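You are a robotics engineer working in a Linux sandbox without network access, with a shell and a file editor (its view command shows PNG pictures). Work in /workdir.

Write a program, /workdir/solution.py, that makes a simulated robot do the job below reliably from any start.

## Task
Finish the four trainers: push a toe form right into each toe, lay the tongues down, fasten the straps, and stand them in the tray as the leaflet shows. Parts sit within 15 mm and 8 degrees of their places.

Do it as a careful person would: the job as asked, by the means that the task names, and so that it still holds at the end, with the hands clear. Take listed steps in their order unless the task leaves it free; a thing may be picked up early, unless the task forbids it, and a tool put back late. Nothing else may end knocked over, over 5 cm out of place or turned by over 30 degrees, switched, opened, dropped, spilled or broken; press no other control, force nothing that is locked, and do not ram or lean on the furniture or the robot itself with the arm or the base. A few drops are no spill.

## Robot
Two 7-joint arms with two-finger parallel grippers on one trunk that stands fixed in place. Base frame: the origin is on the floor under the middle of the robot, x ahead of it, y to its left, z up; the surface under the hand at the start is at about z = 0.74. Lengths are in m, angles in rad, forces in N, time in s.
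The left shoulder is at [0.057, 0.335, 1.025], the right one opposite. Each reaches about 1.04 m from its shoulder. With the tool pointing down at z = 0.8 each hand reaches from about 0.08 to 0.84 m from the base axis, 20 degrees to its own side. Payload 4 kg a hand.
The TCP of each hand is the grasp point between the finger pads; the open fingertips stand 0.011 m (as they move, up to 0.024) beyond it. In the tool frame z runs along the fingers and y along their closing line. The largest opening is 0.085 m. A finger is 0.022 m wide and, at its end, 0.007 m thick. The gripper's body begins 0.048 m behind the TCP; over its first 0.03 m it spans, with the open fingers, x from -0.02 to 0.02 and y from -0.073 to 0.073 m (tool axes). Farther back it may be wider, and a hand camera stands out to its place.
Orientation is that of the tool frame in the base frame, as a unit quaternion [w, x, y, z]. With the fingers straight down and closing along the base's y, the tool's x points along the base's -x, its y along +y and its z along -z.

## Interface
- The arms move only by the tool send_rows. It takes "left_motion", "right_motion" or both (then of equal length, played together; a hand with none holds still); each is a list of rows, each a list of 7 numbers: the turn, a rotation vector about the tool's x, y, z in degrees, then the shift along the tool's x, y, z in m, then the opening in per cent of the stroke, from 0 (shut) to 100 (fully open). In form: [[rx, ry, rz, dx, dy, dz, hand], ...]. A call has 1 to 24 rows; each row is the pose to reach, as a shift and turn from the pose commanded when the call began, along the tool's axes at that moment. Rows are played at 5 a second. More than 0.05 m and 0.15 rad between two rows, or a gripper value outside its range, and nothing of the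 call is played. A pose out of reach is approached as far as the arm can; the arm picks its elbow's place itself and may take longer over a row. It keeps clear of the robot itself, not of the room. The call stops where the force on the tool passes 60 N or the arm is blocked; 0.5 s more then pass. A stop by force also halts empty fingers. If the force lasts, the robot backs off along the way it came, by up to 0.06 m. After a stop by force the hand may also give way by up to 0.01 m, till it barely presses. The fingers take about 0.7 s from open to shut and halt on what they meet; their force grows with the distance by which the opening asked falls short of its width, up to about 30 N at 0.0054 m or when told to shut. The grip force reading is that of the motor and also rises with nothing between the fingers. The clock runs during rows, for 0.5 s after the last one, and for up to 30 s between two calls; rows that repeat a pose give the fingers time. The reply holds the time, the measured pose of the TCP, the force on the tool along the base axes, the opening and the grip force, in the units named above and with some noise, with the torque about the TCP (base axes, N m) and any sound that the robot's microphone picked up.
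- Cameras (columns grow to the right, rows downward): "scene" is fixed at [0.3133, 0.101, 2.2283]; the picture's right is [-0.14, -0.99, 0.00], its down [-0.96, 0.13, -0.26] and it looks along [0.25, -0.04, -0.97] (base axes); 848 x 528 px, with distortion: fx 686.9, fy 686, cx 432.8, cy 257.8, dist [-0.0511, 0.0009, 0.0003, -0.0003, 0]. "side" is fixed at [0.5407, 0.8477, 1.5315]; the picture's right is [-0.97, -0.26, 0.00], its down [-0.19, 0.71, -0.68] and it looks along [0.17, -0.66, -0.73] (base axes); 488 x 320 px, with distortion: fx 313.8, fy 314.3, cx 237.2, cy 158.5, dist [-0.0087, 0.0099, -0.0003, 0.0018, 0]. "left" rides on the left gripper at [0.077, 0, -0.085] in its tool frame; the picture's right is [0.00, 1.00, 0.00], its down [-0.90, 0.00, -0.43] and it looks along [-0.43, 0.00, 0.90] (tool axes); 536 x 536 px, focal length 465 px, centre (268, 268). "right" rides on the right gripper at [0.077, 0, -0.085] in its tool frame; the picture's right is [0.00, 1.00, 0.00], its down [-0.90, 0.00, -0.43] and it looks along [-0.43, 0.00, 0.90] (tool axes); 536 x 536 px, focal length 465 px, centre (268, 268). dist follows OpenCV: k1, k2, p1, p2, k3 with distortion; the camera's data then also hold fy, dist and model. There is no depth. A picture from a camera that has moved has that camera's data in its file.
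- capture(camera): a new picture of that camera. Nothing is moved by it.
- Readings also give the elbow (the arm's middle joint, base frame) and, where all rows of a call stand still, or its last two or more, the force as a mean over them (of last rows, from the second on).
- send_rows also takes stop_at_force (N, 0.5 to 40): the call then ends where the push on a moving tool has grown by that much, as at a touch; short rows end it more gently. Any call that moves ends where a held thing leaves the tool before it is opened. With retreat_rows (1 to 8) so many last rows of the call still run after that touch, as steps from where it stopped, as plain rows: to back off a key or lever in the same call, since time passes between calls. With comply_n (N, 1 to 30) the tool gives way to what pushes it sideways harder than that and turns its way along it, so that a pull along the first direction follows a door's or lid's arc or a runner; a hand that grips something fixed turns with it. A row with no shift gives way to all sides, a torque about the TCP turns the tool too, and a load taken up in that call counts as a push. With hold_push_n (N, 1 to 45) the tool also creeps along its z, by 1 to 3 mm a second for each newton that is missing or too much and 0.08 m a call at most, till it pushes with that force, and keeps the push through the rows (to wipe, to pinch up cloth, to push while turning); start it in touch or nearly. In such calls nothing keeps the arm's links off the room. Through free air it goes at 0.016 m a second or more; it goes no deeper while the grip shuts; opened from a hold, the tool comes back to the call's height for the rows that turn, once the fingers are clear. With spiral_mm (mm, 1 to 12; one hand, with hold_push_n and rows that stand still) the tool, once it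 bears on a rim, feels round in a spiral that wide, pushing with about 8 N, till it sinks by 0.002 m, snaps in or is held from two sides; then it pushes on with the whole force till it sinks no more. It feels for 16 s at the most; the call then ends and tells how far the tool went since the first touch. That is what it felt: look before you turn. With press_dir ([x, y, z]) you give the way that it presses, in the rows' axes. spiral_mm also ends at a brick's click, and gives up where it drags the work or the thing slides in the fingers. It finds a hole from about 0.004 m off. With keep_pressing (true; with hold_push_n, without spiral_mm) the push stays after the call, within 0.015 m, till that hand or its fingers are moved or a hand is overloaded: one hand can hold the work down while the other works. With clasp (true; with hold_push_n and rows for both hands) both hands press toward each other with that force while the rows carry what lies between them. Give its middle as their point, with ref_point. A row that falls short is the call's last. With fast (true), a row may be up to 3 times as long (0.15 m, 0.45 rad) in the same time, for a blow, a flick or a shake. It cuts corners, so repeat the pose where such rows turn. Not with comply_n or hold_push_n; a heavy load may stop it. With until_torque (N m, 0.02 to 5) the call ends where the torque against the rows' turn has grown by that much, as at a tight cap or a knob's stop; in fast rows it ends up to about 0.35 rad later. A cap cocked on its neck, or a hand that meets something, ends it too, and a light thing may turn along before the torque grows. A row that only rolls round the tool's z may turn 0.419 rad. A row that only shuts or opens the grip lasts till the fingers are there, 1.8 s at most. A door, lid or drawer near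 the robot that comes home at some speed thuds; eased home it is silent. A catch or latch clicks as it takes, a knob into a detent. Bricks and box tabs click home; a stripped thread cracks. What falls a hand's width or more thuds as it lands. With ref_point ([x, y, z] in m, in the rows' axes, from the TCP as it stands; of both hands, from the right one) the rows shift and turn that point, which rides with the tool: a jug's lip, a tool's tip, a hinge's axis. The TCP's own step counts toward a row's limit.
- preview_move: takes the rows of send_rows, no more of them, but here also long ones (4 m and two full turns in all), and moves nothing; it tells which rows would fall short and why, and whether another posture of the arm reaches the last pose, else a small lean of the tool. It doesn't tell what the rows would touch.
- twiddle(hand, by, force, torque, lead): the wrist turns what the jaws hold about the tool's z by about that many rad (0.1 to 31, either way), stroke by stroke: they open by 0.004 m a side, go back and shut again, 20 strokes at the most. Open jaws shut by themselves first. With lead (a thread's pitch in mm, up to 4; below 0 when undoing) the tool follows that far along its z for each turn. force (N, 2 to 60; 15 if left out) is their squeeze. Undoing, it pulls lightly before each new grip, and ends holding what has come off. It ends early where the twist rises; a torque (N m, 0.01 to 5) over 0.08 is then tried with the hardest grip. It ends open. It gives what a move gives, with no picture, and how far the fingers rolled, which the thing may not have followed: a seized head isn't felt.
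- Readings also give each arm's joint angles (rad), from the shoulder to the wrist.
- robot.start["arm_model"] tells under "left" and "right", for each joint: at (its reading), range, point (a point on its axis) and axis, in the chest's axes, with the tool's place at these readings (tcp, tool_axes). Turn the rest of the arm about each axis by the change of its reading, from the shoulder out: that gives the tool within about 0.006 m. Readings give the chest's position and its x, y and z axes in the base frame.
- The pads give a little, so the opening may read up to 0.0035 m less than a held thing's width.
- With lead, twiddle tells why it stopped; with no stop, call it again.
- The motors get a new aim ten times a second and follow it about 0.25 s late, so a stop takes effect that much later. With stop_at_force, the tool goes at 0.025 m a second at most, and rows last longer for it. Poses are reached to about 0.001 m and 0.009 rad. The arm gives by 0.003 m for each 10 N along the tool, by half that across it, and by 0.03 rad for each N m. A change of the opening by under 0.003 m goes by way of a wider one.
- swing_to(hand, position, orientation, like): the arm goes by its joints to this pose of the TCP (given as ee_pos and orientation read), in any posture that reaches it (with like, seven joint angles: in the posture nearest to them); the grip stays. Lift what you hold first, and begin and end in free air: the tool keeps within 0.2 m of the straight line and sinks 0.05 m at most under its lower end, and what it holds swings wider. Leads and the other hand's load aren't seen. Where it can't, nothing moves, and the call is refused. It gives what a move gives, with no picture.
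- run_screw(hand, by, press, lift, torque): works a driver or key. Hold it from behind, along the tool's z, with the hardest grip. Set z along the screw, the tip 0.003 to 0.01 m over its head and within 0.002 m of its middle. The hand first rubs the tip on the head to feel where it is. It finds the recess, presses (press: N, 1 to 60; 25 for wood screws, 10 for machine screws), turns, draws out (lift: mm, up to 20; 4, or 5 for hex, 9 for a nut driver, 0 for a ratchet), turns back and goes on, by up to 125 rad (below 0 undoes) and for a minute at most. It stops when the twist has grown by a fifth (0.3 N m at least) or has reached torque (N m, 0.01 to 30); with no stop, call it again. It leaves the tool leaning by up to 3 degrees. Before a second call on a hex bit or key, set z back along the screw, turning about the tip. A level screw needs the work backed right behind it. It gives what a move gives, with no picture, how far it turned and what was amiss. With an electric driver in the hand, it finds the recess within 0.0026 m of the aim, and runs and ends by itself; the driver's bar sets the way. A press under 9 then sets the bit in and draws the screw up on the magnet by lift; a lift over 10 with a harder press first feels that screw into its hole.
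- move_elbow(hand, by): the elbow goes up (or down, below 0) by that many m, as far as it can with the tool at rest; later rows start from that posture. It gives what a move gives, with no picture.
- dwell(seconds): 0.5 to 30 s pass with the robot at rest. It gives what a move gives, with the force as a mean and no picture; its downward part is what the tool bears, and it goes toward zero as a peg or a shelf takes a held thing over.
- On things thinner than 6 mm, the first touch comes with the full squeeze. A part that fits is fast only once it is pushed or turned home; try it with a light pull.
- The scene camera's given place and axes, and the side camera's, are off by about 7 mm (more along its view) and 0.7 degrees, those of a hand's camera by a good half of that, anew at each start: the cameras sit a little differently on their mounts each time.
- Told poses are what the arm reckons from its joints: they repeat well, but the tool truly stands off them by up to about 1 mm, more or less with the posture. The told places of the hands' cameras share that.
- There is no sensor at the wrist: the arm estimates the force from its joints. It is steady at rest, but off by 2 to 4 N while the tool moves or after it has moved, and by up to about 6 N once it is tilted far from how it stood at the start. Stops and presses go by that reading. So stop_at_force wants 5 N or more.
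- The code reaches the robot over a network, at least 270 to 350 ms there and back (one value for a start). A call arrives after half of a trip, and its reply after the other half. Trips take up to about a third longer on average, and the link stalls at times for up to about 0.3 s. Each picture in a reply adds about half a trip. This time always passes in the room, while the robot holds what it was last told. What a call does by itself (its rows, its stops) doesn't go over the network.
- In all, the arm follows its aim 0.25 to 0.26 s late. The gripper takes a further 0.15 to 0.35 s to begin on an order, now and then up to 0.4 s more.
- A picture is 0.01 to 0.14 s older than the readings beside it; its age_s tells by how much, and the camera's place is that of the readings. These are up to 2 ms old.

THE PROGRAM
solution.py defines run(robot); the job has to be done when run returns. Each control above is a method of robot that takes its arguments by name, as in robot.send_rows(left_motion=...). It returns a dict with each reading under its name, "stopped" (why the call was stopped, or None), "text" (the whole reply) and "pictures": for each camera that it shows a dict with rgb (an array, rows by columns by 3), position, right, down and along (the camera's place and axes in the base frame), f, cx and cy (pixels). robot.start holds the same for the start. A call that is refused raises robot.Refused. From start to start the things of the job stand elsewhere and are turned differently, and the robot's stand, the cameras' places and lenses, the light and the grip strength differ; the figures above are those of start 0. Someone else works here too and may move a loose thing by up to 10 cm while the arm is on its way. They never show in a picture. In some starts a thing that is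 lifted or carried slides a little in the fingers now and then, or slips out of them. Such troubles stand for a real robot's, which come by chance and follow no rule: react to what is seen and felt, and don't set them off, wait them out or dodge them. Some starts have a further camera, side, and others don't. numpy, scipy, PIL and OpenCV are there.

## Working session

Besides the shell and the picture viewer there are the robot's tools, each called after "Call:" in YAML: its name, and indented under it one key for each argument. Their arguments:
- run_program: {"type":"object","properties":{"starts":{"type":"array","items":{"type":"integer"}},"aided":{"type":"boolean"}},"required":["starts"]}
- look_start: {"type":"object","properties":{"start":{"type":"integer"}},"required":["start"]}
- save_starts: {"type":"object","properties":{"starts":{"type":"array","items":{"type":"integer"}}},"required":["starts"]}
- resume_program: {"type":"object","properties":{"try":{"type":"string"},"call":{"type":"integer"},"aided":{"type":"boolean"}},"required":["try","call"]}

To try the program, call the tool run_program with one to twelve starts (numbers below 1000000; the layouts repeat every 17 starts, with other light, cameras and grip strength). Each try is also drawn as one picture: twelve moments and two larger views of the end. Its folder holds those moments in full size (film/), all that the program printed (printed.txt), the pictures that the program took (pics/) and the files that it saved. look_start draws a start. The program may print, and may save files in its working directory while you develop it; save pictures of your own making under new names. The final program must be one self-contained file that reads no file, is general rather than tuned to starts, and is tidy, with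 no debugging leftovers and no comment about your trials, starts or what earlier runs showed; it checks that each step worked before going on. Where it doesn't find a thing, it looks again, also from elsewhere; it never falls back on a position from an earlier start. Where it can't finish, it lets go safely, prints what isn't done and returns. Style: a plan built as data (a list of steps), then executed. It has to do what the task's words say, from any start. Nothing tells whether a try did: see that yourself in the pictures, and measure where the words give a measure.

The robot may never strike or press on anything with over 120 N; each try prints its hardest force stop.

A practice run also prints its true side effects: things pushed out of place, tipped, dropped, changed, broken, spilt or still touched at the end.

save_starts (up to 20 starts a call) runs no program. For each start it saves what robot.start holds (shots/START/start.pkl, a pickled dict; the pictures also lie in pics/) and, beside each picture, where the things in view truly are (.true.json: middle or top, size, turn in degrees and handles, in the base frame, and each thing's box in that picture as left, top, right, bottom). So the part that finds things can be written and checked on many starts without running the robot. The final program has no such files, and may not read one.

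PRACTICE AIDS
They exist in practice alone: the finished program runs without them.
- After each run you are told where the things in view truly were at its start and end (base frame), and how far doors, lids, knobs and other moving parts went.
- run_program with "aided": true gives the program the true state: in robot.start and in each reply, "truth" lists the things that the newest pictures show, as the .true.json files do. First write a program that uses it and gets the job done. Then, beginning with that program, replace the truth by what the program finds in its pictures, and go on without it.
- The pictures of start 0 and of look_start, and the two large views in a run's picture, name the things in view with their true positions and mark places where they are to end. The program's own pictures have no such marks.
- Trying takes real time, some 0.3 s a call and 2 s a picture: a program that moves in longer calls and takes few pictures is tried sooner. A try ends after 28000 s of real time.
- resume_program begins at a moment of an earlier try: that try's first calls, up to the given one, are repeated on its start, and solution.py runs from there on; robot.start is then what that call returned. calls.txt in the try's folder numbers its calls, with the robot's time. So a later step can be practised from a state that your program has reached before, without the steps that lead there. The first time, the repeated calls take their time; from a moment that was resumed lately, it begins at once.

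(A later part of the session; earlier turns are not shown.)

```bash
cd /workdir && cat src/4_arms.py src/5_planner.py
```

```text
# -------------------------------------------------------------------------------------- arms

REST_OFFSET = np.array([0.38, 0, 0.07])  # of an idle hand from its shoulder


class Arm:
    """Kinematics of one arm. Joint angles are in radians, a row for each of several postures."""

    def __init__(self, start, side):
        model = start["arm_model"][side]
        chest = pose(start["chest position"], np.array(start["chest axes"]).T)
        self.at, (self.low, self.high) = np.array(model["at"]), np.array(model["range"]).T
        self.points = carry(chest, model["point"])
        self.axes = np.array(model["axis"]) @ chest[:3, :3].T
        self.axes /= np.linalg.norm(self.axes, axis=1, keepdims=True)
        self.tool = chest @ pose(model["tcp"], np.array(model["tool_axes"]).T)
        self.screws = np.zeros((7, 4, 4))
        self.screws[:, :3, :3] = np.cross(np.eye(3), self.axes[:, None])
        self.screws[:, :3, 3] = np.cross(self.points, self.axes)
        (self.upright,), (joints,), (axes,) = self.forward(np.zeros((1, 7)))
        self.senses = np.sign(axes[range(7), [2, 1, 2, 1, 2, 1, 2]])
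        self.shoulder = np.r_[joints[0, :2], joints[1, 2]]
        self.upper, self.fore, self.wrist = np.diff([*joints[[1, 3, 5], 2], self.upright[2, 3]])
        self.reach = self.upper + self.fore - 0.007

    def forward(self, angles):
        change = (angles - self.at)[..., None, None]
        links = (np.eye(4) + np.sin(change) * self.screws
                 + (1 - np.cos(change)) * (self.screws @ self.screws))
        frames = np.stack(list(itertools.accumulate(links.swapaxes(0, 1), np.matmul)), 1)
        joints = (frames[..., :3, :3] @ self.points[..., None])[..., 0] + frames[..., :3, 3]
        axes = (frames[..., :3, :3] @ self.axes[..., None])[..., 0]
        return frames[:, -1] @ self.tool, joints, axes

    def toward(self, angles, goal, rounds):
        """Least change of the joints that brings the tool to a pose, and what is still amiss."""
        for _ in range(rounds):
            tool, joints, axes = self.forward(angles)
            error = np.hstack([goal[:3, 3] - tool[:, :3, 3],
                               0.15 * np.cross(tool[:, :3, :3], goal[None, :3, :3], axis=1).sum(2)])
            slopes = np.dstack([np.cross(axes, tool[:, None, :3, 3] - joints), 0.3 * axes])
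            gram = slopes.swapaxes(1, 2) @ slopes + 5e-5 * np.eye(6)
            change = (slopes @ np.linalg.solve(gram, error[..., None]))[..., 0]
            change /= np.maximum(1, np.abs(change).max(1, keepdims=True) / 0.2)
            angles = np.clip(angles + change, self.low, self.high)
        return angles, np.linalg.norm(error, axis=1)

    def wrist_offset(self, tool):
        return tool[:3, 3] - self.wrist * tool[:3, 2] - self.shoulder

    def reaches(self, tool):
        return 0.30 < np.linalg.norm(self.wrist_offset(tool)) <= self.reach

    def drawn_in(self, tool, spare=0.002):
        """The pose, moved level toward the shoulder if it is out of reach."""
        offset = self.wrist_offset(tool)
        most = math.sqrt(max((self.reach - spare) ** 2 - offset[2] ** 2, 0))
        return shifted(tool, *offset[:2] * min(0, most / np.linalg.norm(offset[:2]) - 1))

    def bearing(self, place):
        return math.degrees(math.atan2(place[1] - self.shoulder[1], place[0] - self.shoulder[0]))

    def postures(self, tool):
        """Postures for a pose, with the elbow swung to several places and the wrist either way."""
        offset = self.wrist_offset(tool)
        distance = np.linalg.norm(offset)
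        ahead = offset / distance
        aside = np.cross((0, 0, 1), ahead) / np.linalg.norm(ahead[:2])
        along = (self.upper ** 2 - self.fore ** 2 + distance ** 2) / (2 * distance)
        out = math.sqrt(max(self.upper ** 2 - along ** 2, 1e-4))

        def point_at(frame, direction, sign=None):
            x, y, z = frame.T @ direction
            sign = sign or math.copysign(1, x)
            twist, bend = math.atan2(sign * y, sign * x), sign * math.atan2(math.hypot(x, y), z)
            return [twist, bend], frame @ Rotation.from_euler("ZY", (twist, bend)).as_matrix()

        seeds = []
        for swing, sign in itertools.product(np.radians([0, 12, -12, 25, -25, 45, -45]), (1, -1)):
            elbow = along * ahead + out * (math.cos(swing) * np.cross(ahead, aside)
                                           + math.sin(swing) * aside)
            shoulder_angles, frame = point_at(np.eye(3), elbow)
            elbow_angles, frame = point_at(frame, offset - elbow, 1)
            wrist_angles, frame = point_at(frame, tool[:3, 2], sign)
            spin = math.radians(heading(frame.T @ tool[:3, :3] @ self.upright[:3, :3].T))
            seeds.append(self.senses * (shoulder_angles + elbow_angles + wrist_angles + [spin]))
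        angles, error = self.toward(np.clip(seeds, self.low, self.high), tool, 8)
        return angles[error < 0.0005]

    def follow(self, angles, path):
        """Joint angles (posture, step, joint) along a path, for the postures that can keep to it."""
        trail, worst = [angles], np.zeros(len(angles))
        for goal in path:
            angles, error = self.toward(angles, goal, 4)
            trail.append(angles)
            worst = np.maximum(worst, error)
        return np.stack(trail, 1)[worst < 0.001]


class Hand:
    """One arm with its gripper and camera, as the robot's controls drive them."""

    def __init__(self, robot, side):
        self.robot, self.side, self.arm = robot, side, Arm(robot.start, side)
        self.mount = CAMERA_MOUNT
        self.rest = pose(self.arm.shoulder + REST_OFFSET, aim(pitch=10))
        self.load = self.grip = None  # the held thing, posed in the tool frame, and how it is held
        self.trail = []  # the poses passed since the fingers last took hold
        self.read(robot.start)
        self.asked_pose, self.asked_gap = self.pose, self.gap

    def read(self, reply):
        w, x, y, z = reply[f"{self.side}_orientation"]
        self.pose = pose(reply[f"{self.side}_ee_pos"], Rotation.from_quat((x, y, z, w)).as_matrix())
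        self.gap = float(np.clip(reply[f"{self.side}_finger_gap"], 0, FULL_GAP))
        self.angles = np.array(reply[f"{self.side}_joint angles"])

    def move(self, goals, step=0.03, touch=None):
        """Go through the poses. False if the tool was stopped, as by a touch of that force."""
        path = subdivided(self.asked_pose, goals, step, min(7.5, 600 * step))
        options = {"stop_at_force": touch} if touch else {}
        while path:
            part, path = path[:24], path[24:]
            rows = [np.r_[Rotation.from_matrix(change[:3, :3]).as_rotvec(degrees=True),
                          change[:3, 3], 100 * self.asked_gap / FULL_GAP].tolist()
                    for change in inverse(self.asked_pose) @ np.array(part)]
            reply = self.robot.send_rows(**{f"{self.side}_motion": rows}, **options)
            self.read(reply)
            if not reply["stopped"] and "out of reach" not in reply["text"]:
                self.asked_pose = part[-1]
                self.trail += part
                continue
            distances = [math.dist(self.pose[:3, 3], tool[:3, 3]) for tool in part]
            self.asked_pose = self.pose
            self.trail += part[:np.argmin(distances)]
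            if "left the tool" in str(reply["stopped"]) and not self.load:
                path = subdivided(self.pose, part[np.argmin(distances):] + path, step)
            elif reply["stopped"] or distances[-1] > 0.003:
                return False
        return True

    def must_move(self, goals, step=0.03, touch=None):
        if not self.move(goals, step, touch):
            raise Setback(f"the {self.side} hand was stopped on its way")

    def set_gap(self, gap, halt=0.0):
        """Ask for an opening and wait for the fingers to get there, or to the width of a halt."""
        gap = min(gap, FULL_GAP)
        if abs(gap - self.asked_gap) > 0.001:
            self.asked_gap = gap
            self.move([self.asked_pose] * 2)
            if abs(self.gap - max(gap, halt)) > 0.004:
                self.move([self.asked_pose] * 3)

    def swing(self, goal, posture):
        x, y, z, w = Rotation.from_matrix(goal[:3, :3]).as_quat().tolist()
        try:
            reply = self.robot.swing_to(hand=self.side, position=goal[:3, 3].tolist(),
                                        orientation=[w, x, y, z], like=posture.tolist())
        except self.robot.Refused:
            return False
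        self.read(reply)
        self.asked_pose = self.pose if reply["stopped"] else goal
        return not reply["stopped"]

    def capture(self):
        return self.robot.capture(camera=self.side)["pictures"][self.side]

    def picture(self):
        return Picture(self.capture(), self.mount, self.gap)

    def take(self, thing, grip):
        self.set_gap(grip.width - grip.squeeze, grip.width)
        self.load, self.grip = replace(thing, pose=inverse(grip.tool)), grip
        self.trail = [self.asked_pose]

    def feels_something(self):
        return self.gap > self.asked_gap + 0.0008

    def feel_hold(self):
        if not self.feels_something() or abs(self.gap - self.grip.width) > self.grip.leeway:
            raise Setback(f"the {self.side} hand has no proper hold")

    def held(self):
        """The held thing where it is now, in a list that is empty if there is none."""
        return [replace(self.load, pose=self.pose @ self.load.pose)] if self.load else []


# ---------------------------------------------------------------------------------- planning

SAFE_Z = TABLE_Z + 0.215
WALL_GAP = 0.012  # beyond the table's sides everything counts as wall
LEAST_ROOM = 0.002
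AMPLE_ROOM = 0.012
STRAP_GIVE = mm(0, 0, 0, 4, 0, 0)  # the hand's sides may brush the strap of the shoe they work on


@dataclass(eq=False)
class Leg:
    goals: list
    gap: float
    work: Thing = None  # what the fingers, but not the rest of the hand, may touch
    load: Thing = None  # what is carried clear of everything, posed in the tool frame


@dataclass
class Motion:
    cost: float
    hand: Hand
    legs: list
    purpose: object = None
    entry: np.ndarray = None
    posture: np.ndarray = None

    def resembles(self, other):
        difference = np.abs(self.legs[0].goals[0] - other.legs[0].goals[0])
        return difference[:3, :3].max() < 0.1 and difference[:3, 3].max() < 0.012


@lru_cache(maxsize=None)
def hand_shape(gap):
    boxes = hand_boxes(gap)
    outline = corners(boxes).reshape(-1, 3)
    return np.float32(boxes), np.vstack([outline, outline * (1, -1, 1)])


def distance_to_boxes(tools, boxes, cloud):
    local = np.float32((cloud - tools[:, None, :3, 3]) @ tools[:, :3, :3]).reshape(-1, 3)
    local[:, 1] = np.abs(local[:, 1])
    low, high = boxes[:, ::2], boxes[:, 1::2]
    near = local[np.all((local > low.min(0) - AMPLE_ROOM) & (local < high.max(0) + AMPLE_ROOM), 1)]
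    outside = np.maximum(0, np.maximum(low - near[:, None], near[:, None] - high))
    return math.sqrt((outside ** 2).sum(2).min(initial=AMPLE_ROOM ** 2))


def over(hand, tool, height):
    return hand.arm.drawn_in(shifted(tool, z=height))


def cheapest(motions):
    return min((motion for motion in motions if motion and math.isfinite(motion.cost)),
               key=lambda motion: motion.cost, default=None)


class Planner:
    """Chooses among motions, given the things that they have to keep clear of."""

    def __init__(self, table, things, fruitless):
        self.front, self.right, self.left = table.front, table.right - WALL_GAP, table.left + WALL_GAP
        self.fruitless = fruitless
        self.cloud = np.vstack([np.zeros((1, 3))] + [thing.cloud() for thing in things])
        self.tree = cKDTree(self.cloud)

    def wall_room(self, points):
        return min(points[..., 1].min() - self.right, self.left - points[..., 1].max())

    def room_for(self, points):
        nearest = self.tree.query(points.reshape(-1, 3), distance_upper_bound=0.02)[0].min()
        return min(nearest - 0.003, self.wall_room(points), AMPLE_ROOM)

    def room(self, tools, leg):
        tools = np.array(tools)
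        boxes, outline = hand_shape(leg.gap)

        def swept(points):
            return points @ tools[:, :3, :3].swapaxes(1, 2) + tools[:, None, :3, 3]

        points = swept(outline)
        low, high = points.min((0, 1)) - AMPLE_ROOM, points.max((0, 1)) + AMPLE_ROOM
        if points[..., 2].min() < TABLE_Z + 0.001 or self.wall_room(points) < LEAST_ROOM:
            return 0
        if leg.work and distance_to_boxes(tools, boxes[3:] - STRAP_GIVE, leg.work.cloud()) == 0:
            return 0
        near = self.cloud[np.all((self.cloud > low) & (self.cloud < high), 1)]
        room = min(self.wall_room(points), distance_to_boxes(tools, boxes, near))
        if leg.load and room >= LEAST_ROOM:
            room = min(room, self.room_for(swept(leg.load.cloud()[::2])))
        return room

    def raised(self, hand, tool, leg):
        """The pose, lifted over everything on the table and kept well off the walls."""
        points = carry(tool, np.vstack([hand_shape(leg.gap)[1]]
                                       + ([leg.load.cloud()] if leg.load else [])))
        aside = (max(0, self.right + 0.03 - points[:, 1].min())
                 + min(0, self.left - 0.03 - points[:, 1].max()))
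        rise = max(0, SAFE_Z - points[:, 2].min())
        return hand.arm.drawn_in(shifted(tool, 0, aside, rise), 0.012)

    def strain(self, arm, trails):
        """How unwelcome each trail of joint angles is; infinite where the arm would not fit."""
        joints = arm.forward(trails.reshape(-1, 7))[1].reshape(*trails.shape, 3)
        ys = joints[:, :, [3, 5], 1]
        wall = np.minimum(ys - self.right, self.left - ys).min((1, 2)) - 0.058
        slack = np.minimum(trails - arm.low, arm.high - trails).min(1)
        fastest = np.abs(np.diff(trails, axis=1)).max((1, 2), initial=0)
        cost = (4 * (np.maximum(0, 0.45 - slack) ** 2).sum(1) + 3 * ramp(wall, 0.04, 0) ** 2
                + 10 * np.maximum(0, fastest - 0.25)
                + (trails ** 2).mean(1) @ (0.03, 0, 0.1, 0, 0.15, 0, 0.03))
        from_idle_hand = joints[:, :, 5] - (arm.shoulder * (1, -1, 1) + REST_OFFSET)
        fits = ((wall > 0) & (slack.min(1) > 0.06) & (joints[:, :, 3, 2].min(1) > SAFE_Z + 0.05)
                & (np.linalg.norm(from_idle_hand[..., :2], axis=2).min(1) > 0.15))
        return np.where(fits, cost, np.inf)

    def posture_for(self, hand, entry, path):
        """The best posture in which to begin a path, with its cost."""
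        trails = hand.arm.follow(hand.arm.postures(entry), path)
        if not len(trails):
            return math.inf, None
        costs = self.strain(hand.arm, trails)
        choice = (costs + 0.02 * ((trails[:, 0] - hand.angles) ** 2).sum(1)).argmin()
        return costs[choice], trails[choice, 0]

    def swing_is_clear(self, hand, posture):
        """Whether the joints can turn evenly to a posture, even if the tool sags on the way."""
        trail = np.linspace(hand.angles, posture, 32)[1:]
        tools = hand.arm.forward(trail)[0]
        tools[:, 2, 3] -= 0.025
        return (self.room(tools, Leg([], hand.gap)) > LEAST_ROOM
                and np.isfinite(self.strain(hand.arm, trail[None, 5:])[0]))

    def rough_cost(self, motion):
        """The cost as far as the given poses alone tell it."""
        arm = motion.hand.arm
        if (not all(arm.reaches(goal) for leg in motion.legs for goal in leg.goals)
                or any(map(motion.resembles, self.fruitless))):
            return math.inf
        return motion.cost + self.crowding((leg.goals, leg) for leg in motion.legs)

    def crowding(self, stretches):
        least = AMPLE_ROOM
        for tools, leg in stretches:
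            least = min(least, self.room(tools, leg))
            if least < LEAST_ROOM:
                return math.inf
        return 3 * ramp(least, AMPLE_ROOM, LEAST_ROOM) ** 2

    def complete(self, motion):
        """The motion with its way in from above, a last leg back up, its posture and full cost."""
        hand, first, last = motion.hand, motion.legs[0], motion.legs[-1]
        entry = self.raised(hand, first.goals[0], first)
        legs = motion.legs + [replace(last, goals=[self.raised(hand, last.goals[-1], last)])]
        starts = [entry] + [leg.goals[-1] for leg in legs]
        cost = motion.cost + self.crowding((subdivided(start, leg.goals, 0.012, 5), leg)
                                           for start, leg in zip(starts, legs))
        if math.isinf(cost):
            return replace(motion, cost=cost)
        path = subdivided(entry, [goal for leg in legs for goal in leg.goals], 0.03)
        strain, posture = self.posture_for(hand, entry, path)
        return replace(motion, cost=cost + strain, legs=legs, entry=entry, posture=posture)

    def least_rise(self, hand, tool, leg):
        """By how much a pose has to be lifted to be well clear of the table and the things on it."""
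        def room_at(rise):
            return self.room([shifted(over(hand, tool, rise), z=-0.006)], leg)

        least = max(0, TABLE_Z + 0.025 - carry(tool, leg.load.cloud())[:, 2].min())
        enough = room_at(0.25)
        return next((rise for rise in np.arange(least, 0.25, 0.016) if room_at(rise) >= enough), 0.25)

    def low_ways(self, hand, start, goal, leg):
        """Ways, straight and bowed, that go no higher than the things under them demand."""
        line = [start, *subdivided(start, [shifted(goal, z=start[2, 3] - goal[2, 3])], 0.03, 7.4)]
        shares = np.linspace(0, 1, len(line))
        along_x, along_y = (goal - start)[:2, 3]
        outward = np.array([along_y, -along_x]) * math.copysign(1, along_y)
        for bow in (0, 0.14, 0.28):
            track = [shifted(tool, *outward * 4 * bow * share * (1 - share))
                     for tool, share in zip(line, shares)]
            rises = [self.least_rise(hand, tool, leg) for tool in track[1:-1]]
            rises = np.r_[0, rises, goal[2, 3] - start[2, 3]]
            behind, ahead = np.maximum.accumulate(rises), np.maximum.accumulate(rises[::-1])[::-1]
            rises = np.minimum(np.r_[behind[1:], behind[-1]], np.r_[ahead[0], ahead[:-1]])
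            way = subdivided(start, [*map(partial(over, hand), track, rises), goal], 0.04)
            if self.room(subdivided(way[0], way, 0.02), leg) >= LEAST_ROOM:
                yield way

    def peril(self, way, leg):
        """The cost of passing close by things, and of a fall: from high up, or by the table's edge."""
        x, _, z = (np.array(way) @ leg.load.pose)[:, :3, 3].T
        fall = ((z - TABLE_Z) * (1.5 + 3 * ramp(x - self.front, 0.25, 0.05))).sum()
        return float(fall + self.crowding([(way[len(way) // 4:], leg)]))

    def linked(self, pick, then):
        """Two complete motions as one, in one posture and joined by the least perilous way."""
        hand, arrival = pick.hand, then.legs[0]
        ways = self.low_ways(hand, pick.legs[-2].goals[-1], arrival.goals[0], arrival)
        for way in sorted(ways, key=partial(self.peril, leg=arrival)):
            legs = [*pick.legs[:-1], replace(arrival, goals=way), *then.legs]
            path = subdivided(pick.entry, [goal for leg in legs for goal in leg.goals], 0.04)
            strain, posture = self.posture_for(hand, pick.entry, path)
            if math.isfinite(strain):
                cost = pick.cost + then.cost + strain + self.peril(way, arrival)
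                return Motion(cost, hand, legs, (pick.purpose, then.purpose), pick.entry, posture)
        return None

    def ranked(self, motions):
        """The feasible motions, roughly the cheapest first; each is worked out only when due."""
        queue = [(motion.cost, number, 0, motion) for number, motion in enumerate(motions)]
        heapq.heapify(queue)
        while queue:
            cost, number, stage, motion = heapq.heappop(queue)
            if stage == 2:
                yield motion
                continue
            if stage == 0:
                cost = self.rough_cost(motion)
            else:
                motion = self.complete(motion)
                cost = motion.cost - 0.3
            if math.isfinite(cost):
                heapq.heappush(queue, (cost, number, stage + 1, motion))

    def best(self, motions):
        return next(self.ranked(motions), None)
```

```bash
cd /workdir && cat src/6_motions.py src/7_bench.py
```

```text
# --------------------------------------------------------------------- families of motions

@dataclass
class Grip:
    cost: float
    tool: np.ndarray  # in the thing's frame
    opening: float
    width: float
    squeeze: float  # by how much less than that width the fingers are asked for
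    leeway: float = 0.011


def fingertips(place, rotation, gap=0.0):
    """The tool pose that has its fingertips at a place given in millimetres."""
    return pose(mm(*place) - finger_reach(gap) * rotation[:, 2], rotation)


def waist_grip(cost, x, pitch, roll=0, spin=0):
    """A form's sides are parallel only round its middle; the pads' lowest corners go to x."""
    rotation = aim(0, pitch, roll, spin)
    corner = 11 * rotation[:, 0] * -np.sign(round(rotation[2, 0], 3))
    lower = 0.00045 * abs(roll)
    tool = fingertips((x, 0, 1000 * (WAIST_HEIGHT - lower)) - corner, rotation, WAIST)
    return Grip(cost, tool, 0.064, WAIST + lower / 2, 0.003 + lower / 2)


def rim_grip(cost, pitch, spin=0):
    """An upturned form is held by its rim, where that is widest."""
    lean = math.sin(math.radians(pitch))
    tool = fingertips((5 + 2 * lean, 0, 16 + 18 * lean ** 2), aim(0, pitch, 0, spin), RIM)
    return Grip(cost, tool, 0.076, RIM, 0.004)


# Only a form that is held from behind can be led nose first into a shoe, or be turned over.
LEAD_GRIPS = [replace(waist_grip((50 - pitch) / 30, 5, pitch), leeway=0.004)
              for pitch in (50, 45, 40)]
FLIP_GRIPS = [rim_grip((60 - pitch) / 3, pitch) for pitch in (60, 55)]
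RIM_GRIPS = [rim_grip((pitch / 45) ** 2, pitch, spin) for pitch in range(-60, 61, 10) for spin in (0, 180)]
WAIST_GRIPS = [waist_grip((roll / 6) ** 2 + (pitch / 45) ** 2 + abs(x - 4) / 10, x, pitch, roll, spin)
               for x in (4, -2, 10) for pitch in range(-60, 61, 10) for spin in (0, 180)
               for roll in (0, 4, -4, 8, -8)]
SHOE_GRIPS = [Grip(((pitch - 5) / 20) ** 2, fingertips((-32, 0, 53), aim(0, pitch, 0, spin), 0.085),
                   0.085, 0.073, 0.073, 0.003)
              for pitch in range(-35, 36, 5) for spin in (0, 180)]
COLLAR_GRIPS = [Grip(2 + (pitch / 25) ** 2,
                     fingertips((-52, 25 * side, 64), aim(10 * side, pitch, 0, spin), 0.008),
                     0.028, 0.008, 0.008, 0.006)
                for side in (1, -1) for pitch in range(-30, 41, 10) for spin in (0, 180)]


def carry_grips(form):
    return RIM_GRIPS if form.upturned else WAIST_GRIPS


def motion(cost, hand, legs, purpose=None):
    """A candidate motion; it costs more the farther the camera is turned round to the robot."""
    tool = legs[0].goals[-1]
    twist = wrapped(heading(tool) - hand.arm.bearing(tool[:3, 3]))
    return Motion(cost + (twist / 150) ** 2, hand, legs, purpose)


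def looks(hand, spot, height, table, yaws=None):
    """Camera poses that show a spot from that height over the table, steeply if possible."""
    for slant, yaw in itertools.product((8, 16, 24, 32, 40), yaws or (0, hand.arm.bearing(spot))):
        rotation = aim(yaw, 25.5 + slant)
        back = turn("z", yaw)[:, 0] * (TABLE_Z + height - spot[2]) * math.tan(math.radians(slant))
        x, y = spot[:2] - back[:2]
        camera = (x, np.clip(y, table.right + 0.1, table.left - 0.1), TABLE_Z + height)
        tool = pose(camera - rotation @ CAMERA_MOUNT[:3, 3], rotation)
        yield Motion(slant / 10 + abs(yaw) / 60, hand, [Leg([tool], FULL_GAP)])


def label_looks(hand, tray, distance):
    spot = carry(tray.pose, (-TRAY_HALF[0], 0, 0.01))
    for slant, yaw in itertools.product((35, 28), (0, 20, -20, 35, -35)):
        rotation = aim(heading(tray.pose) + yaw, slant + 14)
        camera = spot - aim(heading(tray.pose) + yaw, slant)[:, 2] * (distance + 0.1)
        tool = pose(camera - rotation @ CAMERA_MOUNT[:3, 3], rotation)
        yield Motion((35 - slant) / 10 + abs(yaw) / 40, hand, [Leg([tool], FULL_GAP)])


def picks(hand, form, grips):
    for grip in grips:
        tool = form.pose @ grip.tool
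        if hand.arm.reaches(tool):
            yield motion(grip.cost, hand, [Leg([over(hand, tool, 0.05)], grip.opening, form),
                                           Leg([tool], grip.opening, form),
                                           Leg([over(hand, tool, 0.025)], grip.width)], grip)


def set_downs(hand, grip, form):
    """Let a form go in the pose that it is given with."""
    tool, load = form.pose @ grip.tool, replace(form, pose=inverse(grip.tool))
    if hand.arm.reaches(tool):
        yield motion(0, hand, [Leg([over(hand, tool, 0.025)], grip.width, load=load),
                               Leg([over(hand, tool, 0.012), tool], grip.width),
                               Leg([tool, over(hand, tool, 0.05)], grip.opening)], grip)


def slides(start):
    """How a form can be pushed about: (spot and direction of the push, the poses it passes)."""
    rim = [(-57, 0, 0), (51, 0, 180)] + [
        (x, side * y, -side * way) for side in (1, -1) for x, y, way in
        ((-44, 18, 78), (-28, 22, 85), (0, 26, 90), (24, 24, 98), (34, 21, 108))]
    for (x, y, way), count in itertools.product(rim, (3, 5, 7, 9)):
        push = turn("z", way)[:, 0]
        swing = (x * push[1] - y * push[0]) / FORM_SPREAD ** 2
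        advance = 10 / (1 + (FORM_SPREAD * swing) ** 2)
        stride = level(*mm(*push[:2]) * advance, math.degrees(swing * advance))
        yield level(*mm(x, y), way), list(itertools.accumulate([start] + [stride] * count, np.matmul))


def run_up(tool, way, points):
    """How far the shut fingers can go that way before they meet one of the points."""
    boxes = hand_boxes(0)[:4]
    boxes[:, 2] = -boxes[:, 3]
    local = np.repeat(carry(inverse(tool), points), 2, axis=1)
    crossings = (local[:, None] - boxes) / np.repeat(way @ tool[:3, :3] + 1e-9, 2)
    enter, leave = np.sort(crossings.reshape(-1, 3, 2)).T
    return enter.max(0)[enter.max(0) < leave.min(0)].min(initial=math.inf)


def nudges(hand, form, spot, trail):
    """Shut fingers push or draw a form by a spot, so that it passes through the trail of poses."""
    bearing = hand.arm.bearing(trail[0][:3, 3])
    tips = (4, 18) if spot[0, 3] < -0.02 else (4,)
    for pitch, yaw, tip in itertools.product((14, 20, 26, 32, 38, 45, 54), (0, 25, -25), tips):
        rotation = aim(bearing + yaw, pitch)
        place = mm(0, 0, tip + 11 * math.sin(math.radians(pitch)))

        def at(frame, standoff=0.0):
            tool, way = fingertips(1000 * carry(frame @ spot, place), rotation), (frame @ spot)[:3, 0]
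            return shifted(tool, *way * (min(run_up(tool, way, carry(frame, form.surface)), 0) - standoff))

        if hand.arm.reaches(begin := at(trail[0], 0.008)) and hand.arm.reaches(at(trail[-1])):
            end = at(trail[-1], 0.008)
            yield motion((pitch / 40) ** 4 + abs(yaw) / 80 + tip / 20 + 120 * max(spot[0, 3], 0), hand,
                         [Leg([over(hand, begin, 0.05)], 0), Leg([begin], 0),
                          Leg([at(frame) for frame in trail[1::2]], 0),
                          Leg([end, over(hand, end, 0.05)], 0)], trail[-1])


def fork_leg(shoe, gap, *points, y=0):
    return Leg([shoe.pose @ fingertips((x, y, z), aim(pitch=pitch), FORK) for x, z, pitch in points],
               gap, shoe)


def fork_legs(shoe):
    """Tip a form that is lodged between the collars back, then round its tail, down, and away."""
    return [fork_leg(shoe, WAIST + 0.013, (2, 135, 0)),
            fork_leg(shoe, 0.020, (-21, 135, 0)),
            fork_leg(shoe, 0.054, (-47.5, 116, 4)),
            fork_leg(shoe, FORK, (-41, 102, 4), (-39, 89, 8), (-36, 85, 12)),
            fork_leg(shoe, FORK + 0.010, (-50, 125, 8))]


def form_easings(hand, shoe):
    """The same from high up, for a form that is perched on the collars."""
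    *_, down, away = fork_legs(shoe)
    down = replace(down, goals=fork_leg(shoe, FORK, (-56, 152, 4)).goals + down.goals)
    yield motion(0, hand, [fork_leg(shoe, 0.07, (-60, 165, 4)), down, away])


def form_tippings(hand, shoe):
    """Pinch the tail of a form that stands bolt upright in a shoe and tip it back."""
    yield motion(0, hand, [fork_leg(shoe, 0.046, (2, 160, 0), (2, 122, 0)),
                           fork_leg(shoe, 0.022, (-20, 119, 0), (-45, 108, 0)),
                           fork_leg(shoe, 0.050, (-52, 135, 0))])


def extractions(hand, shoe, x):
    """Pinch the tail of a form that lies badly in a shoe, and draw it out."""
    form = shoe.pose @ pose(mm(x + 20, 0, 65), turn("y", 47)) @ ON_SIDE
    for pitch, roll in itertools.product((20, 10), (0, 6, -6)):
        above, pinch, *out = (shoe.pose @ fingertips((x - back, 0, z), aim(0, pitch, roll), 0.03)
                              for back, z in ((10, 141), (0, 91), (18, 121), (25, 181)))
        grip = Grip(0, inverse(form) @ pinch, 0.075, 0.03, 0.03, 0.03)
        yield motion((20 - pitch) / 10 + abs(roll) / 3, hand,
                     [Leg([above], grip.opening, shoe), Leg([pinch], grip.opening, shoe),
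                      Leg(out, grip.width, shoe)], grip)


def insertions(hand, shoe, grip=LEAD_GRIPS[0]):
    """Lodge a form nose first between the collars, then ease it through."""
    def rim_at(*points):
        return [shoe.pose @ pose(mm(x, 0, z), turn("y", dip)) @ pose(mm(7, 0, -2.5)) @ grip.tool
                for x, z, dip in points]

    yield motion(0, hand, [Leg(rim_at((-50, 165, 58)), WAIST, shoe, Form(inverse(grip.tool))),
                           Leg(rim_at((-48, 128, 58)), WAIST, shoe),
                           Leg(rim_at((-30, 95, 58), (-30.5, 92.5, 52), (-34, 92.5, 46)), WAIST, shoe),
                           *fork_legs(shoe)], grip)


def strokes(hand, shoe, after, cost, lead, stroke, leave, gaps=(0, 0)):
    """Fingers come in, feel their way on a shoe and go on briskly; points are (x, y, z, rotation)."""
    def leg(points, gap, work):
        return Leg([shoe.pose @ fingertips(point[:3], point[3], gaps[0]) for point in points],
                   gap, work)

    return motion(cost, hand, [leg(lead, gaps[0], shoe), leg(stroke, gaps[0], after),
                               leg(leave, gaps[1], after)])


def heel_strokes(hand, shoe):
    """One finger of the open hand slips down between heel and form and edges the form on."""
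    for spin, pitch in itertools.product((90, -90), (0, 6)):
        def pad_at(*points):
            return [(x - 500 * FULL_GAP, 0, z - 500 * FULL_GAP * math.radians(pitch),
                     aim(0, pitch, 0, spin)) for x, z in points]

        yield strokes(hand, shoe, shoe, pitch / 3, pad_at((-83, 122)),
                      pad_at((-83, 77), (-94, 74), (-94, 63), (-84, 60), (-70, 52), (-44, 52)),
                      pad_at((-50, 55), (-50, 125)), (FULL_GAP, FULL_GAP))


def form_pushes(hand, shoe, seat=Seat(50)):
    """Shut fingers meet a form's tail high up, steer it to the middle and push it on."""
    meeting, aside = -22 - min(seat.shortfall, 52), np.clip(seat.skew, -7, 7)
    behind = np.clip(meeting - 6, -79, -45)
    if seat.lie != "flat":
        behind, feel, push = -48, [(-48, 0, 52)], (-45, 0, 50)
    elif seat.shortfall > 38:
        feel, push = [(behind, 0, 84), (behind + 12, aside / 2, 79)], (-38, aside / 2, 58)
    else:
        beyond = -aside / 2 if seat.shortfall < 11 else 0
        feel, push = [(behind, 0, 52), (meeting, aside, 50)], (-8, beyond, 50)
    leave = [push] * 3 + [(push[0] - 14, 0, push[2] + 2), (push[0] - 20, 0, 125)]
    for pitch in (0, 6, -6, 12):
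        yield strokes(hand, shoe, shoe, abs(pitch) / 6,
                      *([(*point, aim(pitch=pitch)) for point in points]
                        for points in ([(behind, 0, 135)], feel, leave)))


def form_presses(hand, shoe, seat=Seat(20)):
    """The fingers open between heel and form, and so press it home with a firmer push."""
    middle = np.clip(-22 - seat.shortfall, -66, -41)
    for spin, pitch in itertools.product((90, -90), (0, 6)):
        lean, behind = aim(0, pitch, 0, spin), min(middle, -55)
        yield strokes(hand, shoe, shoe, pitch / 3, [(behind, 0, 122, lean)],
                      [(behind, 0, 55, lean), (middle, 0, 55, lean)], [(middle, 0, 125, lean)],
                      (0, 0.052))


def tongue_strokes(hand, shoe):
    path = [(68, 128), (35, 128), (15, 124), (0, 118), (-10, 112), (-14, 106), (-14, 100)]
    for pitch, roll in itertools.product((10, 0, 20, 30), (0, 12, -12)):
        lean = aim(0, pitch, roll)
        yield strokes(hand, shoe, replace(shoe, tongue_down=True),
                      abs(pitch - 10) / 10 + abs(roll) / 8, [(68, 0, 165, lean)],
                      [(x, 0, z, lean) for x, z in path], [(-8, 0, 150, lean)])


def strap_sweeps(hand, shoe):
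    """Push a form that has fallen between collar and open strap off toward the toe."""
    for pitch, roll in itertools.product((10, 20), (20, 28, 14)):
        lean, y = aim(0, pitch, shoe.side * roll), 42 * shoe.side
        yield strokes(hand, shoe, shoe, pitch / 20 + abs(roll - 20) / 10, [(-90, y, 150, lean)],
                      [(-90, y, 99, lean), (2, y, 99, lean)], [(-30, y, 150, lean)])


def strap_strokes(hand, shoe):
    for pitch, roll in itertools.product((5, -5, 15, 25), (0, 12, 24, 34, -12)):
        def at(y, z, share):
            return 5, shoe.side * y, z, aim(0, pitch, shoe.side * roll * share)

        lean = max(roll, 0)
        path = [(100 - lean / 4, 157 + lean / 3, 1), (75 - lean / 4, 148 + lean / 4, 0.8),
                (55, 135, 0.5), (40, 122, 0.2), (28, 112, 0), (20, 105, 0), (18, 100, 0), (18, 87, 0)]
        yield strokes(hand, shoe, replace(shoe, strapped=True),
                      abs(pitch - 5) / 10 + (roll / 20) ** 2, [at(path[0][0], 195, 1)],
                      [at(*point) for point in path], [at(18, 140, 0)])


def shoe_moves(hand, shoe, goal, grips, heights):
    """Grip a shoe, take it at one of the heights to a goal, turning either way, and let go."""
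    shortest = wrapped(heading(goal) - heading(shoe.pose))
    swings = [shortest] + ([shortest - math.copysign(360, shortest)] if abs(shortest) > 100 else [])
    for grip, height, swing in itertools.product(grips, heights, swings):
        begin, end = shoe.pose @ grip.tool, goal @ grip.tool
        if not (hand.arm.reaches(begin) and hand.arm.reaches(end)):
            continue
        shares = np.linspace(0, 1, 2 + int(abs(swing) / 20))
        way = [hand.arm.drawn_in(level(*(shoe.pose + share * (goal - shoe.pose))[:2, 3],
                                       heading(shoe.pose) + share * swing, TABLE_Z + height)
                                 @ grip.tool) for share in shares]
        clear = min(height, 0.035)
        load = replace(shoe, pose=inverse(grip.tool))
        yield motion(grip.cost + 10 * height + abs(swing) / 360, hand,
                     [Leg([over(hand, begin, 0.06)], grip.opening, shoe),
                      Leg([begin], grip.opening, shoe),
                      Leg([shifted(begin, z=clear), way[0]], grip.width),
                      Leg(way[1:], grip.width, load=load),
                      Leg([shifted(end, z=clear), end], grip.width),
                      Leg([end, over(hand, end, 0.06)], grip.opening, replace(shoe, pose=goal))],
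                     (grip, goal))


# ------------------------------------------------------------------- what is on the table

# The leaflet's order of the bays, from the left as seen from the heel side.
BAY_ORDER = [("blue", -1), ("blue", 1), ("green", -1), ("green", 1)]
LEAST_LIKENESS = {Shoe: 0.57, Form: 0.70, Tray: 0.72}


class Bench:
    """Where the things are believed to be. Forms that are in a shoe or a hand are not listed."""

    def __init__(self):
        self.table = self.tray = self.leaflet = None
        self.shoes, self.forms = [], []
        self.missing = set()  # things that were not where they were last seen
        self.fruitless = []  # motions that did not do their work in the present step

    def things(self, *but):
        return [thing for thing in (*self.shoes, *self.forms, self.tray, self.leaflet)
                if thing and thing not in but and thing not in self.missing]

    def loose(self, *but):
        return self.things(self.tray, self.leaflet, *but)

    def planner(self, *but):
        return Planner(self.table, self.things(*but), self.fruitless)

    def mask(self, picture, thing, held=()):
        """The pixels that can tell about a thing; the floor is as dark as a form."""
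        mask = picture.besides([*self.loose(thing), *held])
        return mask & self.table.mask(picture) if isinstance(thing, Form) else mask

    def discover(self, pictures):
        """Add what these pictures show and is not known yet. True once everything is found."""
        self.table = find_table(pictures)
        for picture in pictures:
            known = {(shoe.colour, shoe.side) for shoe in self.shoes}
            for shoe in find_shoes(picture, [Shoe(None, *kind) for kind in BAY_ORDER], self.shoes):
                if (shoe.colour, shoe.side) not in known:
                    known.add((shoe.colour, shoe.side))
                    self.shoes.append(shoe)
        self.tray = self.tray or find_tray(pictures, self.shoes)
        for picture in pictures:
            self.forms += find_forms(picture, self.tray, self.mask(picture, Form(None)))
        if self.tray:
            self.leaflet = find_leaflet(pictures, self.table, self.things(self.leaflet))
        return len(self.shoes) == len(BAY_ORDER) <= len(self.forms) and bool(self.tray)

    def track(self, picture, subject):
        """Return the things that a picture shows; its subject and what has moved get new poses."""
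        def has_moved():
            distance, angle = apart(fitted.pose, thing.pose)
            return distance > 0.007 or angle > 5

        seen = []
        for thing in (*self.loose(), self.tray):
            mask, is_tray = self.mask(picture, thing), thing is self.tray
            if picture.in_view(thing, mask | is_tray) < (0.88 if is_tray else 0.6):
                continue
            fitted = fit(thing, [(picture, mask)], 0.032 if is_tray else 0.004)[1]
            if isinstance(thing, Shoe) and has_moved():
                toe = carry(fitted.pose, TOE_MIDDLE)
                fitted = fit_by_toe([thing], toe, picture, mask, thing.pose[2, 3])
            in_doubt = (thing is subject and isinstance(thing, Form)
                        and (thing.upturned or lies_upturned(fitted, picture)))
            if in_doubt or likeness(fitted, picture, mask) < LEAST_LIKENESS[type(thing)]:
                self.missing.add(thing)
                continue
            if thing is subject or has_moved():
                thing.pose = fitted.pose
            self.missing.discard(thing)
            seen.append(thing)
        return seen + self.rediscover(picture)

    def stray_form(self, picture, shoe):
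        """A rough stand-in for a form that lies on a shoe or leans against it; None if none does."""
        inside = np.isin(picture.draw(shoe), [PATCH_CODES[kind] for kind in ("lining", "black")])
        mask = picture.besides(self.loose(shoe)) & self.table.mask(picture) & ~inside
        strays = (Form(level(*middle[:2], heading(shoe.pose), TABLE_Z))
                  for middle in picture.blobs(picture.classes["dark"], mask, 0.05, 0.0015))
        return next((form for form in strays if form.crowds(shoe.pose)), None)

    def lacks_forms(self):
        return len(set(self.forms) - self.missing) < sum(not shoe.seat for shoe in self.shoes)

    def write_off(self, thing):
        """Stop looking for a thing; a form that is nowhere to be seen may be in any of the shoes."""
        self.missing.discard(thing)
        if thing in self.forms:
            self.forms.remove(thing)
            for shoe in self.shoes if self.lacks_forms() else ():
                shoe.seat = shoe.seat or Seat()

    def rediscover(self, picture):
        """Return the missing things that a picture shows; forms that nobody expected are noted too."""
        def claim(thing, found):
            nearest = min(found, key=lambda new: np.dot(apart(new.pose, thing.pose), (1, 0.0003)))
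            found.remove(nearest)
            vars(thing).update(vars(nearest))
            self.missing.discard(thing)

        sought = set(self.missing)
        for shoe in self.shoes:
            if shoe in sought and (found := find_shoes(picture, [shoe], self.loose())):
                claim(shoe, found)
        if self.tray in sought and (tray := find_tray([picture], self.loose())):
            claim(self.tray, [tray, Tray(tray.pose @ level(0, 0, 180))])
        found = find_forms(picture, self.tray, self.mask(picture, Form(None)))
        while found and (lost := self.missing.intersection(self.forms)):
            claim(min(lost, key=lambda form: min(apart(form.pose, new.pose) for new in found)), found)
        self.forms += [] if self.missing else found
        return list(sought - self.missing)
```

```bash
cd /workdir && sed -n 1,300p src/8_worker.py
```

```text
# ---------------------------------------------------------------------------------- the work

def require(chosen, what):
    if not chosen:
        raise Setback(f"found no way to {what}")
    return chosen


class Worker:
    def __init__(self, robot):
        self.hands = [Hand(robot, side) for side in HANDS]
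        self.tries, self.seats = Counter(), {}
        self.bench = Bench()
        self.bench.table = Table(0.0, *(hand.arm.shoulder[1] * 1.4 for hand in self.hands[::-1]))

    # Getting about

    def rise(self, hand):
        goal = self.bench.planner().raised(hand, hand.asked_pose, Leg([], hand.gap))
        rise = goal[2, 3] - hand.pose[2, 3]
        if rise > 0.01:
            hand.must_move([over(hand, hand.asked_pose, rise), goal], 0.02)

    def travel(self, hand, goal, posture):
        planner = self.bench.planner()
        self.rise(hand)
        if planner.swing_is_clear(hand, posture) and hand.swing(goal, posture):
            return
        resting = planner.posture_for(hand, hand.rest, [])[1]
        if not (planner.swing_is_clear(hand, resting) and hand.swing(hand.rest, resting)):
            hand.must_move([pose(hand.rest[:3, 3], aim(heading(hand.asked_pose)))])
            hand.swing(hand.rest, resting)
        if not (planner.swing_is_clear(hand, posture) and hand.swing(goal, posture)):
            hand.must_move([goal])

    def retire(self, hand):
        if math.dist(hand.pose[:3, 3], hand.rest[:3, 3]) > 0.02:
            self.travel(hand, hand.rest, self.bench.planner().posture_for(hand, hand.rest, [])[1])

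    def begin(self, chosen, what):
        """Take the hand to the start of a motion, with the other hand out of its way."""
        hand = require(chosen, what).hand
        for other in self.hands:
            if other is not hand:
                self.retire(other)
        self.rise(hand)
        hand.set_gap(chosen.legs[0].gap)
        self.travel(hand, chosen.entry, chosen.posture)
        return hand, [leg.goals for leg in chosen.legs]

    def best(self, family, thing, *details, hands=None):
        return self.bench.planner(thing).best(
            option for hand in hands or self.hands for option in family(hand, thing, *details))

    # Looking

    def face(self, spot, height, hands=None, yaws=None):
        options = [replace(option, cost=option.cost + 2 * abs(spot[1] - hand.pose[1, 3]))
                   for hand in hands or self.hands
                   for option in looks(hand, np.asarray(spot), height, self.bench.table, yaws)]
        return self.begin(self.bench.planner().best(options), "look there")[0]

    def survey_views(self, thorough):
        """(hand, spot, yaws); views that are turned against each other tie down a camera's mount."""
        for hand in self.hands:
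            y = hand.arm.shoulder[1]
            views = [(0.76, 0.1, None), (0.78, y + 0.1, None), (0.72, y, None),
                     (0.70, 1.3 * y + 0.06, [math.copysign(60, y)]),
                     (0.72, 0.5 * y + 0.04, [math.copysign(30, -y)])]
            if thorough:
                views = [(0.95, y - 0.1, None), (0.95, y + 0.25, None), (0.65, y + 0.3, None),
                         (0.62, y - 0.1, None)]
            yield from ((hand, (*spot, TABLE_Z), yaws) for *spot, yaws in views)

    def survey(self):
        """Calibrate the hand cameras and find the table and everything on it."""
        shots = []
        for thorough in (False, True):
            for hand, spot, yaws in self.survey_views(thorough):
                with suppress(Setback):
                    shots.append((hand, self.face(spot, 0.55, [hand], yaws).capture()))
            for hand in self.hands:
                hand.mount = calibrate_mount([shot for by, shot in shots if by is hand])
            if self.bench.discover([Picture(shot, by.mount, FULL_GAP) for by, shot in shots]):
                break
        if not self.bench.tray:
            raise Setback("the tray was not found")
        self.read_label()

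    def read_label(self):
        """Turn the tray's frame round if the wall that faces the robot bears no label."""
        tray = self.bench.tray
        for distance in (0.30, 0.25, 0.35):
            hand = self.begin(self.bench.planner().best(
                option for hand in self.hands for option in label_looks(hand, tray, distance)),
                "read the tray's label")[0]
            contrast = label_contrast(hand.picture(), tray)
            if contrast and not 1.12 < contrast < 1.35:
                break
        if not contrast:
            raise Setback("the tray's wall could not be seen")
        if contrast < 1.22:
            tray.pose = tray.pose @ level(0, 0, 180)

    def show(self, thing, spot, height):
        """A picture of a spot, with the poses brought up to date; None if the thing is not in it."""
        picture = self.face(spot, height).picture()
        return picture if thing in self.bench.track(picture, thing) else None

    def search(self, thing):
        """Look for a thing round where it was, then over the whole table."""
        spots = {spot for thorough in (False, True)
                 for _, spot, yaws in self.survey_views(thorough) if not yaws}
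        for spot in [thing.pose[:3, 3], *sorted(spots, key=partial(math.dist, thing.pose[:3, 3]))]:
            with suppress(Setback):
                if self.show(thing, spot, 0.55):
                    return True
            if isinstance(thing, Form) and not self.bench.lacks_forms():
                break
        self.bench.write_off(thing)
        return False

    def look_at(self, thing):
        """A picture from right over a thing, with all poses brought up to date."""
        x, z, height = {Form: (0, 20, 0.34), Shoe: (-30, 55, 0.39), Tray: (0, 15, 0.55)}[type(thing)]
        for _ in range(3):
            for lost in list(self.bench.missing):
                if lost in self.bench.missing and not self.search(lost) and lost is thing:
                    raise Setback(f"the {thing} is nowhere to be seen")
            before = thing.pose
            picture = self.show(thing, carry(before, mm(x, 0, z)), height)
            if not picture:
                self.bench.missing.add(thing)
            elif apart(before, thing.pose)[0] < 0.03:
                return picture
        raise Setback(f"lost sight of the {thing}")

    def inspect(self, shoe):
        """See how far the work on a shoe has come; a laid tongue hides the form."""
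        picture = self.look_at(shoe)
        shoe.tongue_down, shoe.strapped = closures(picture, shoe)
        if shoe.seat and not shoe.tongue_down:
            shoe.seat = form_seat(picture, shoe)

    def glance(self, hand, thing):
        """Make sure from close by that a thing is still where the hand is heading for it."""
        picture = hand.picture()
        mask = self.bench.mask(picture, thing, hand.held())
        if picture.in_view(thing, mask) > 0.15:
            best = fit(thing, [(picture, mask)], 0.004, 0.001)[0]
            if picture.score(thing, mask) < 0.72 * max(best, 0) - 1500:
                raise Setback(f"the {thing} is not where it was")

    # Holding things

    def let_go(self, hand):
        """Open the fingers; returns the thing, now believed to stand right below."""
        (thing,), hand.load = hand.held(), None
        hand.set_gap(max(hand.gap + 0.01, hand.grip.opening))
        floor = TRAY_FLOOR if self.bench.tray.holds(thing.pose[:3, 3]) else 0
        resting = level(*thing.pose[:2, 3], heading(thing.pose), TABLE_Z + floor)
        if isinstance(thing, Form):
            self.bench.forms.append(thing)
        else:
            thing = next(shoe for shoe in self.bench.shoes if str(shoe) == str(thing))
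        thing.pose = resting
        return thing

    def put_back(self, hand):
        """Take the held thing back the way it came and stand it where it was."""
        start, *way = hand.trail
        hand.move([tool for tool in way[::-1] if math.dist(tool[:3, 3], start[:3, 3]) > 0.02])
        hand.move([start], 0.005, touch=6)

    def recover(self):
        """After a setback: put down gently what the hands still hold and bring them up."""
        for hand in self.hands:
            if hand.load:
                hand.move([hand.asked_pose] * 3)
                if hand.feels_something():
                    self.put_back(hand)
                self.bench.missing.add(self.let_go(hand))
            with suppress(Setback):
                self.rise(hand)

    # Toe forms

    def carry_form(self, form, chosen, out_of=None):
        """Pick a form up and take it to where it is wanted; returns the legs that are left."""
        hand, (hover, down, lift, way, arrive, *_) = self.begin(chosen, "pick up a toe form")
        hand.must_move(hover)
        self.glance(hand, out_of or form)
        deeper = shifted(down[-1], z=-0.002 * min(len(self.bench.fruitless), 3))
        self.bench.fruitless.append(chosen)
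        if not hand.move([deeper], 0.005, touch=8) and hand.pose[2, 3] > down[-1][2, 3] + 0.004:
            raise Setback("the fingers came down on something")
        hand.take(form, chosen.purpose[0])
        if not out_of:
            self.bench.forms.remove(form)
        hand.feel_hold()
        hand.must_move(subdivided(hand.asked_pose, lift, 0.013) + way + arrive, 0.041)
        hand.feel_hold()
        self.bench.fruitless.clear()
        return chosen.legs[5:]

    def move_form(self, form, chosen, out_of=None):
        hand, (lower, away, leave) = chosen.hand, self.carry_form(form, chosen, out_of)
        hand.must_move(lower.goals[:1])
        hand.move(lower.goals[1:], 0.005, touch=6)
        self.let_go(hand)
        hand.must_move(away.goals[1:], 0.012)
        hand.must_move(leave.goals)

    def insert_form(self, form, shoe, chosen):
        hand, shoe.seat = chosen.hand, Seat()
        near, lodge, *fork = self.carry_form(form, chosen)
        self.glance(hand, shoe)
        hand.must_move(near.goals, 0.015)
        if not hand.move(lodge.goals, 0.005, touch=8) and hand.pose[2, 3] > lodge.goals[0][2, 3] + 0.008:
            raise Setback(f"the form did not go into the {shoe}")
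        hand.load = None
        self.work_fork(hand, fork)

    def plan_delivery(self, planner, form, ways_in):
        """The motion that takes a form from where it lies to one of the ways into a shoe."""
        return cheapest(planner.linked(pick, way_in) for way_in in ways_in
                        if (pick := planner.best(picks(way_in.hand, form, [way_in.purpose]))))

    def tray_spots(self, planner, form, way_in):
        """(rough cost, whether it can go on from there, form at a free place in the tray)."""
        def stretch(thing):
            return max(math.dist(way_in.hand.arm.shoulder, thing.pose[:3, 3]), 0.68)

        spots = []
        for bay, x, yaw in itertools.product(range(4), (-0.055, 0, 0.055), range(0, 360, 15)):
            there = replace(form, pose=self.bench.tray.bay(bay) @ level(x, 0, yaw))
            if planner.room_for(there.cloud()) < 0.006:
                continue
            cost = np.dot(apart(form.pose, there.pose), (8, 0.01)) - 8 * x + 3 * abs(bay - 1.5)
            if pick := planner.best(picks(way_in.hand, there, [way_in.purpose])):
                onward = pick.cost + np.dot(apart(pick.entry, way_in.entry), (8, 0.02))
                spots.append((cost + onward, True, there))
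            elif stretch(there) < stretch(form) - 0.02:
                spots.append((cost + 18 * stretch(there), False, there))
        return sorted(spots, key=lambda spot: spot[0])

    def plan_staging(self, planner, form, ways_in):
        """The motion that sets a form down in the tray, turned for a grip from behind."""
        def with_spots(pick):
            for cost, final, there in spots:
                if down := planner.best(set_downs(pick.hand, pick.purpose, there)):
                    yield pick, replace(down, cost=down.cost + pick.purpose.cost + cost), final and there

        grips = list(itertools.islice(planner.ranked(
            option for hand in self.hands for option in picks(hand, form, carry_grips(form))), 12))
        spots = self.tray_spots(planner, form, ways_in[0]) if grips else []
        pairs = sorted((pair for pick in grips for pair in itertools.islice(with_spots(pick), 4)),
                       key=lambda pair: pair[0].cost + pair[1].cost)
        moves = (planner.linked(pick, down) for pick, down, there in pairs
                 if not there or self.plan_delivery(planner, there, ways_in[:1]))
        return cheapest(itertools.islice(filter(None, moves), 8))

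    def plan_nudge(self, planner, form):
        """The first of the fewest and surest pushes that leave a form where it can be gripped."""
        hand = min(self.hands, key=lambda hand: math.dist(hand.arm.shoulder, form.pose[:3, 3]))
        wrists = np.array([carry(grip.tool, (0, 0, -hand.arm.wrist)) for grip in carry_grips(form)])
        queue, reached, numbers = [], {}, itertools.count()

        def branch(start, spent, first):
            for spot, trail in slides(start):
                stretch = np.linalg.norm(carry(trail[-1], wrists) - hand.arm.shoulder, axis=1).min()
                outlook = 3 + 100 * max(0, stretch + 0.05 - hand.arm.reach)
                heapq.heappush(queue, (spent + outlook, next(numbers), first, (spent, spot, trail)))

        def hindrance(trail):
            """Only a short push may brush the form against its neighbours."""
            swept = np.vstack([carry(frame, form.surface * 0.9) for frame in trail[1:]])
            if not self.bench.table.bears(swept):
                return math.inf
            room = planner.room_for(swept)
            return ramp(room, 0.008, 0.001) if room > 0.001 else 5 if len(trail) <= 4 else math.inf

        branch(form.pose, 0, None)
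        while queue and len(reached) < 150:
            *_, first, slide = heapq.heappop(queue)
            if not slide:
                return first
            spent, spot, trail = slide
            cell = (*np.round(trail[-1][:2, 3] / 0.015), round(heading(trail[-1]) / 12))
            if (cell in reached or math.isinf(spent := spent + hindrance(trail))
                    or not (push := planner.best(nudges(hand, form, spot, trail)))):
                continue
            spent, reached[cell] = spent + push.cost / 2, first or push
            grips = list(itertools.takewhile(bool, (
                planner.best(picks(hand, replace(form, pose=frame), carry_grips(form))) for frame in trail[:-3:-1])))
            if grips:
                outlook = sum(grip.cost for grip in grips) / 3 + 4 * (2 - len(grips))
                heapq.heappush(queue, (spent + outlook, next(numbers), reached[cell], None))
            branch(trail[-1], spent + 1, reached[cell])
        firsts = [first for *_, first, slide in sorted(queue) if not slide]
```

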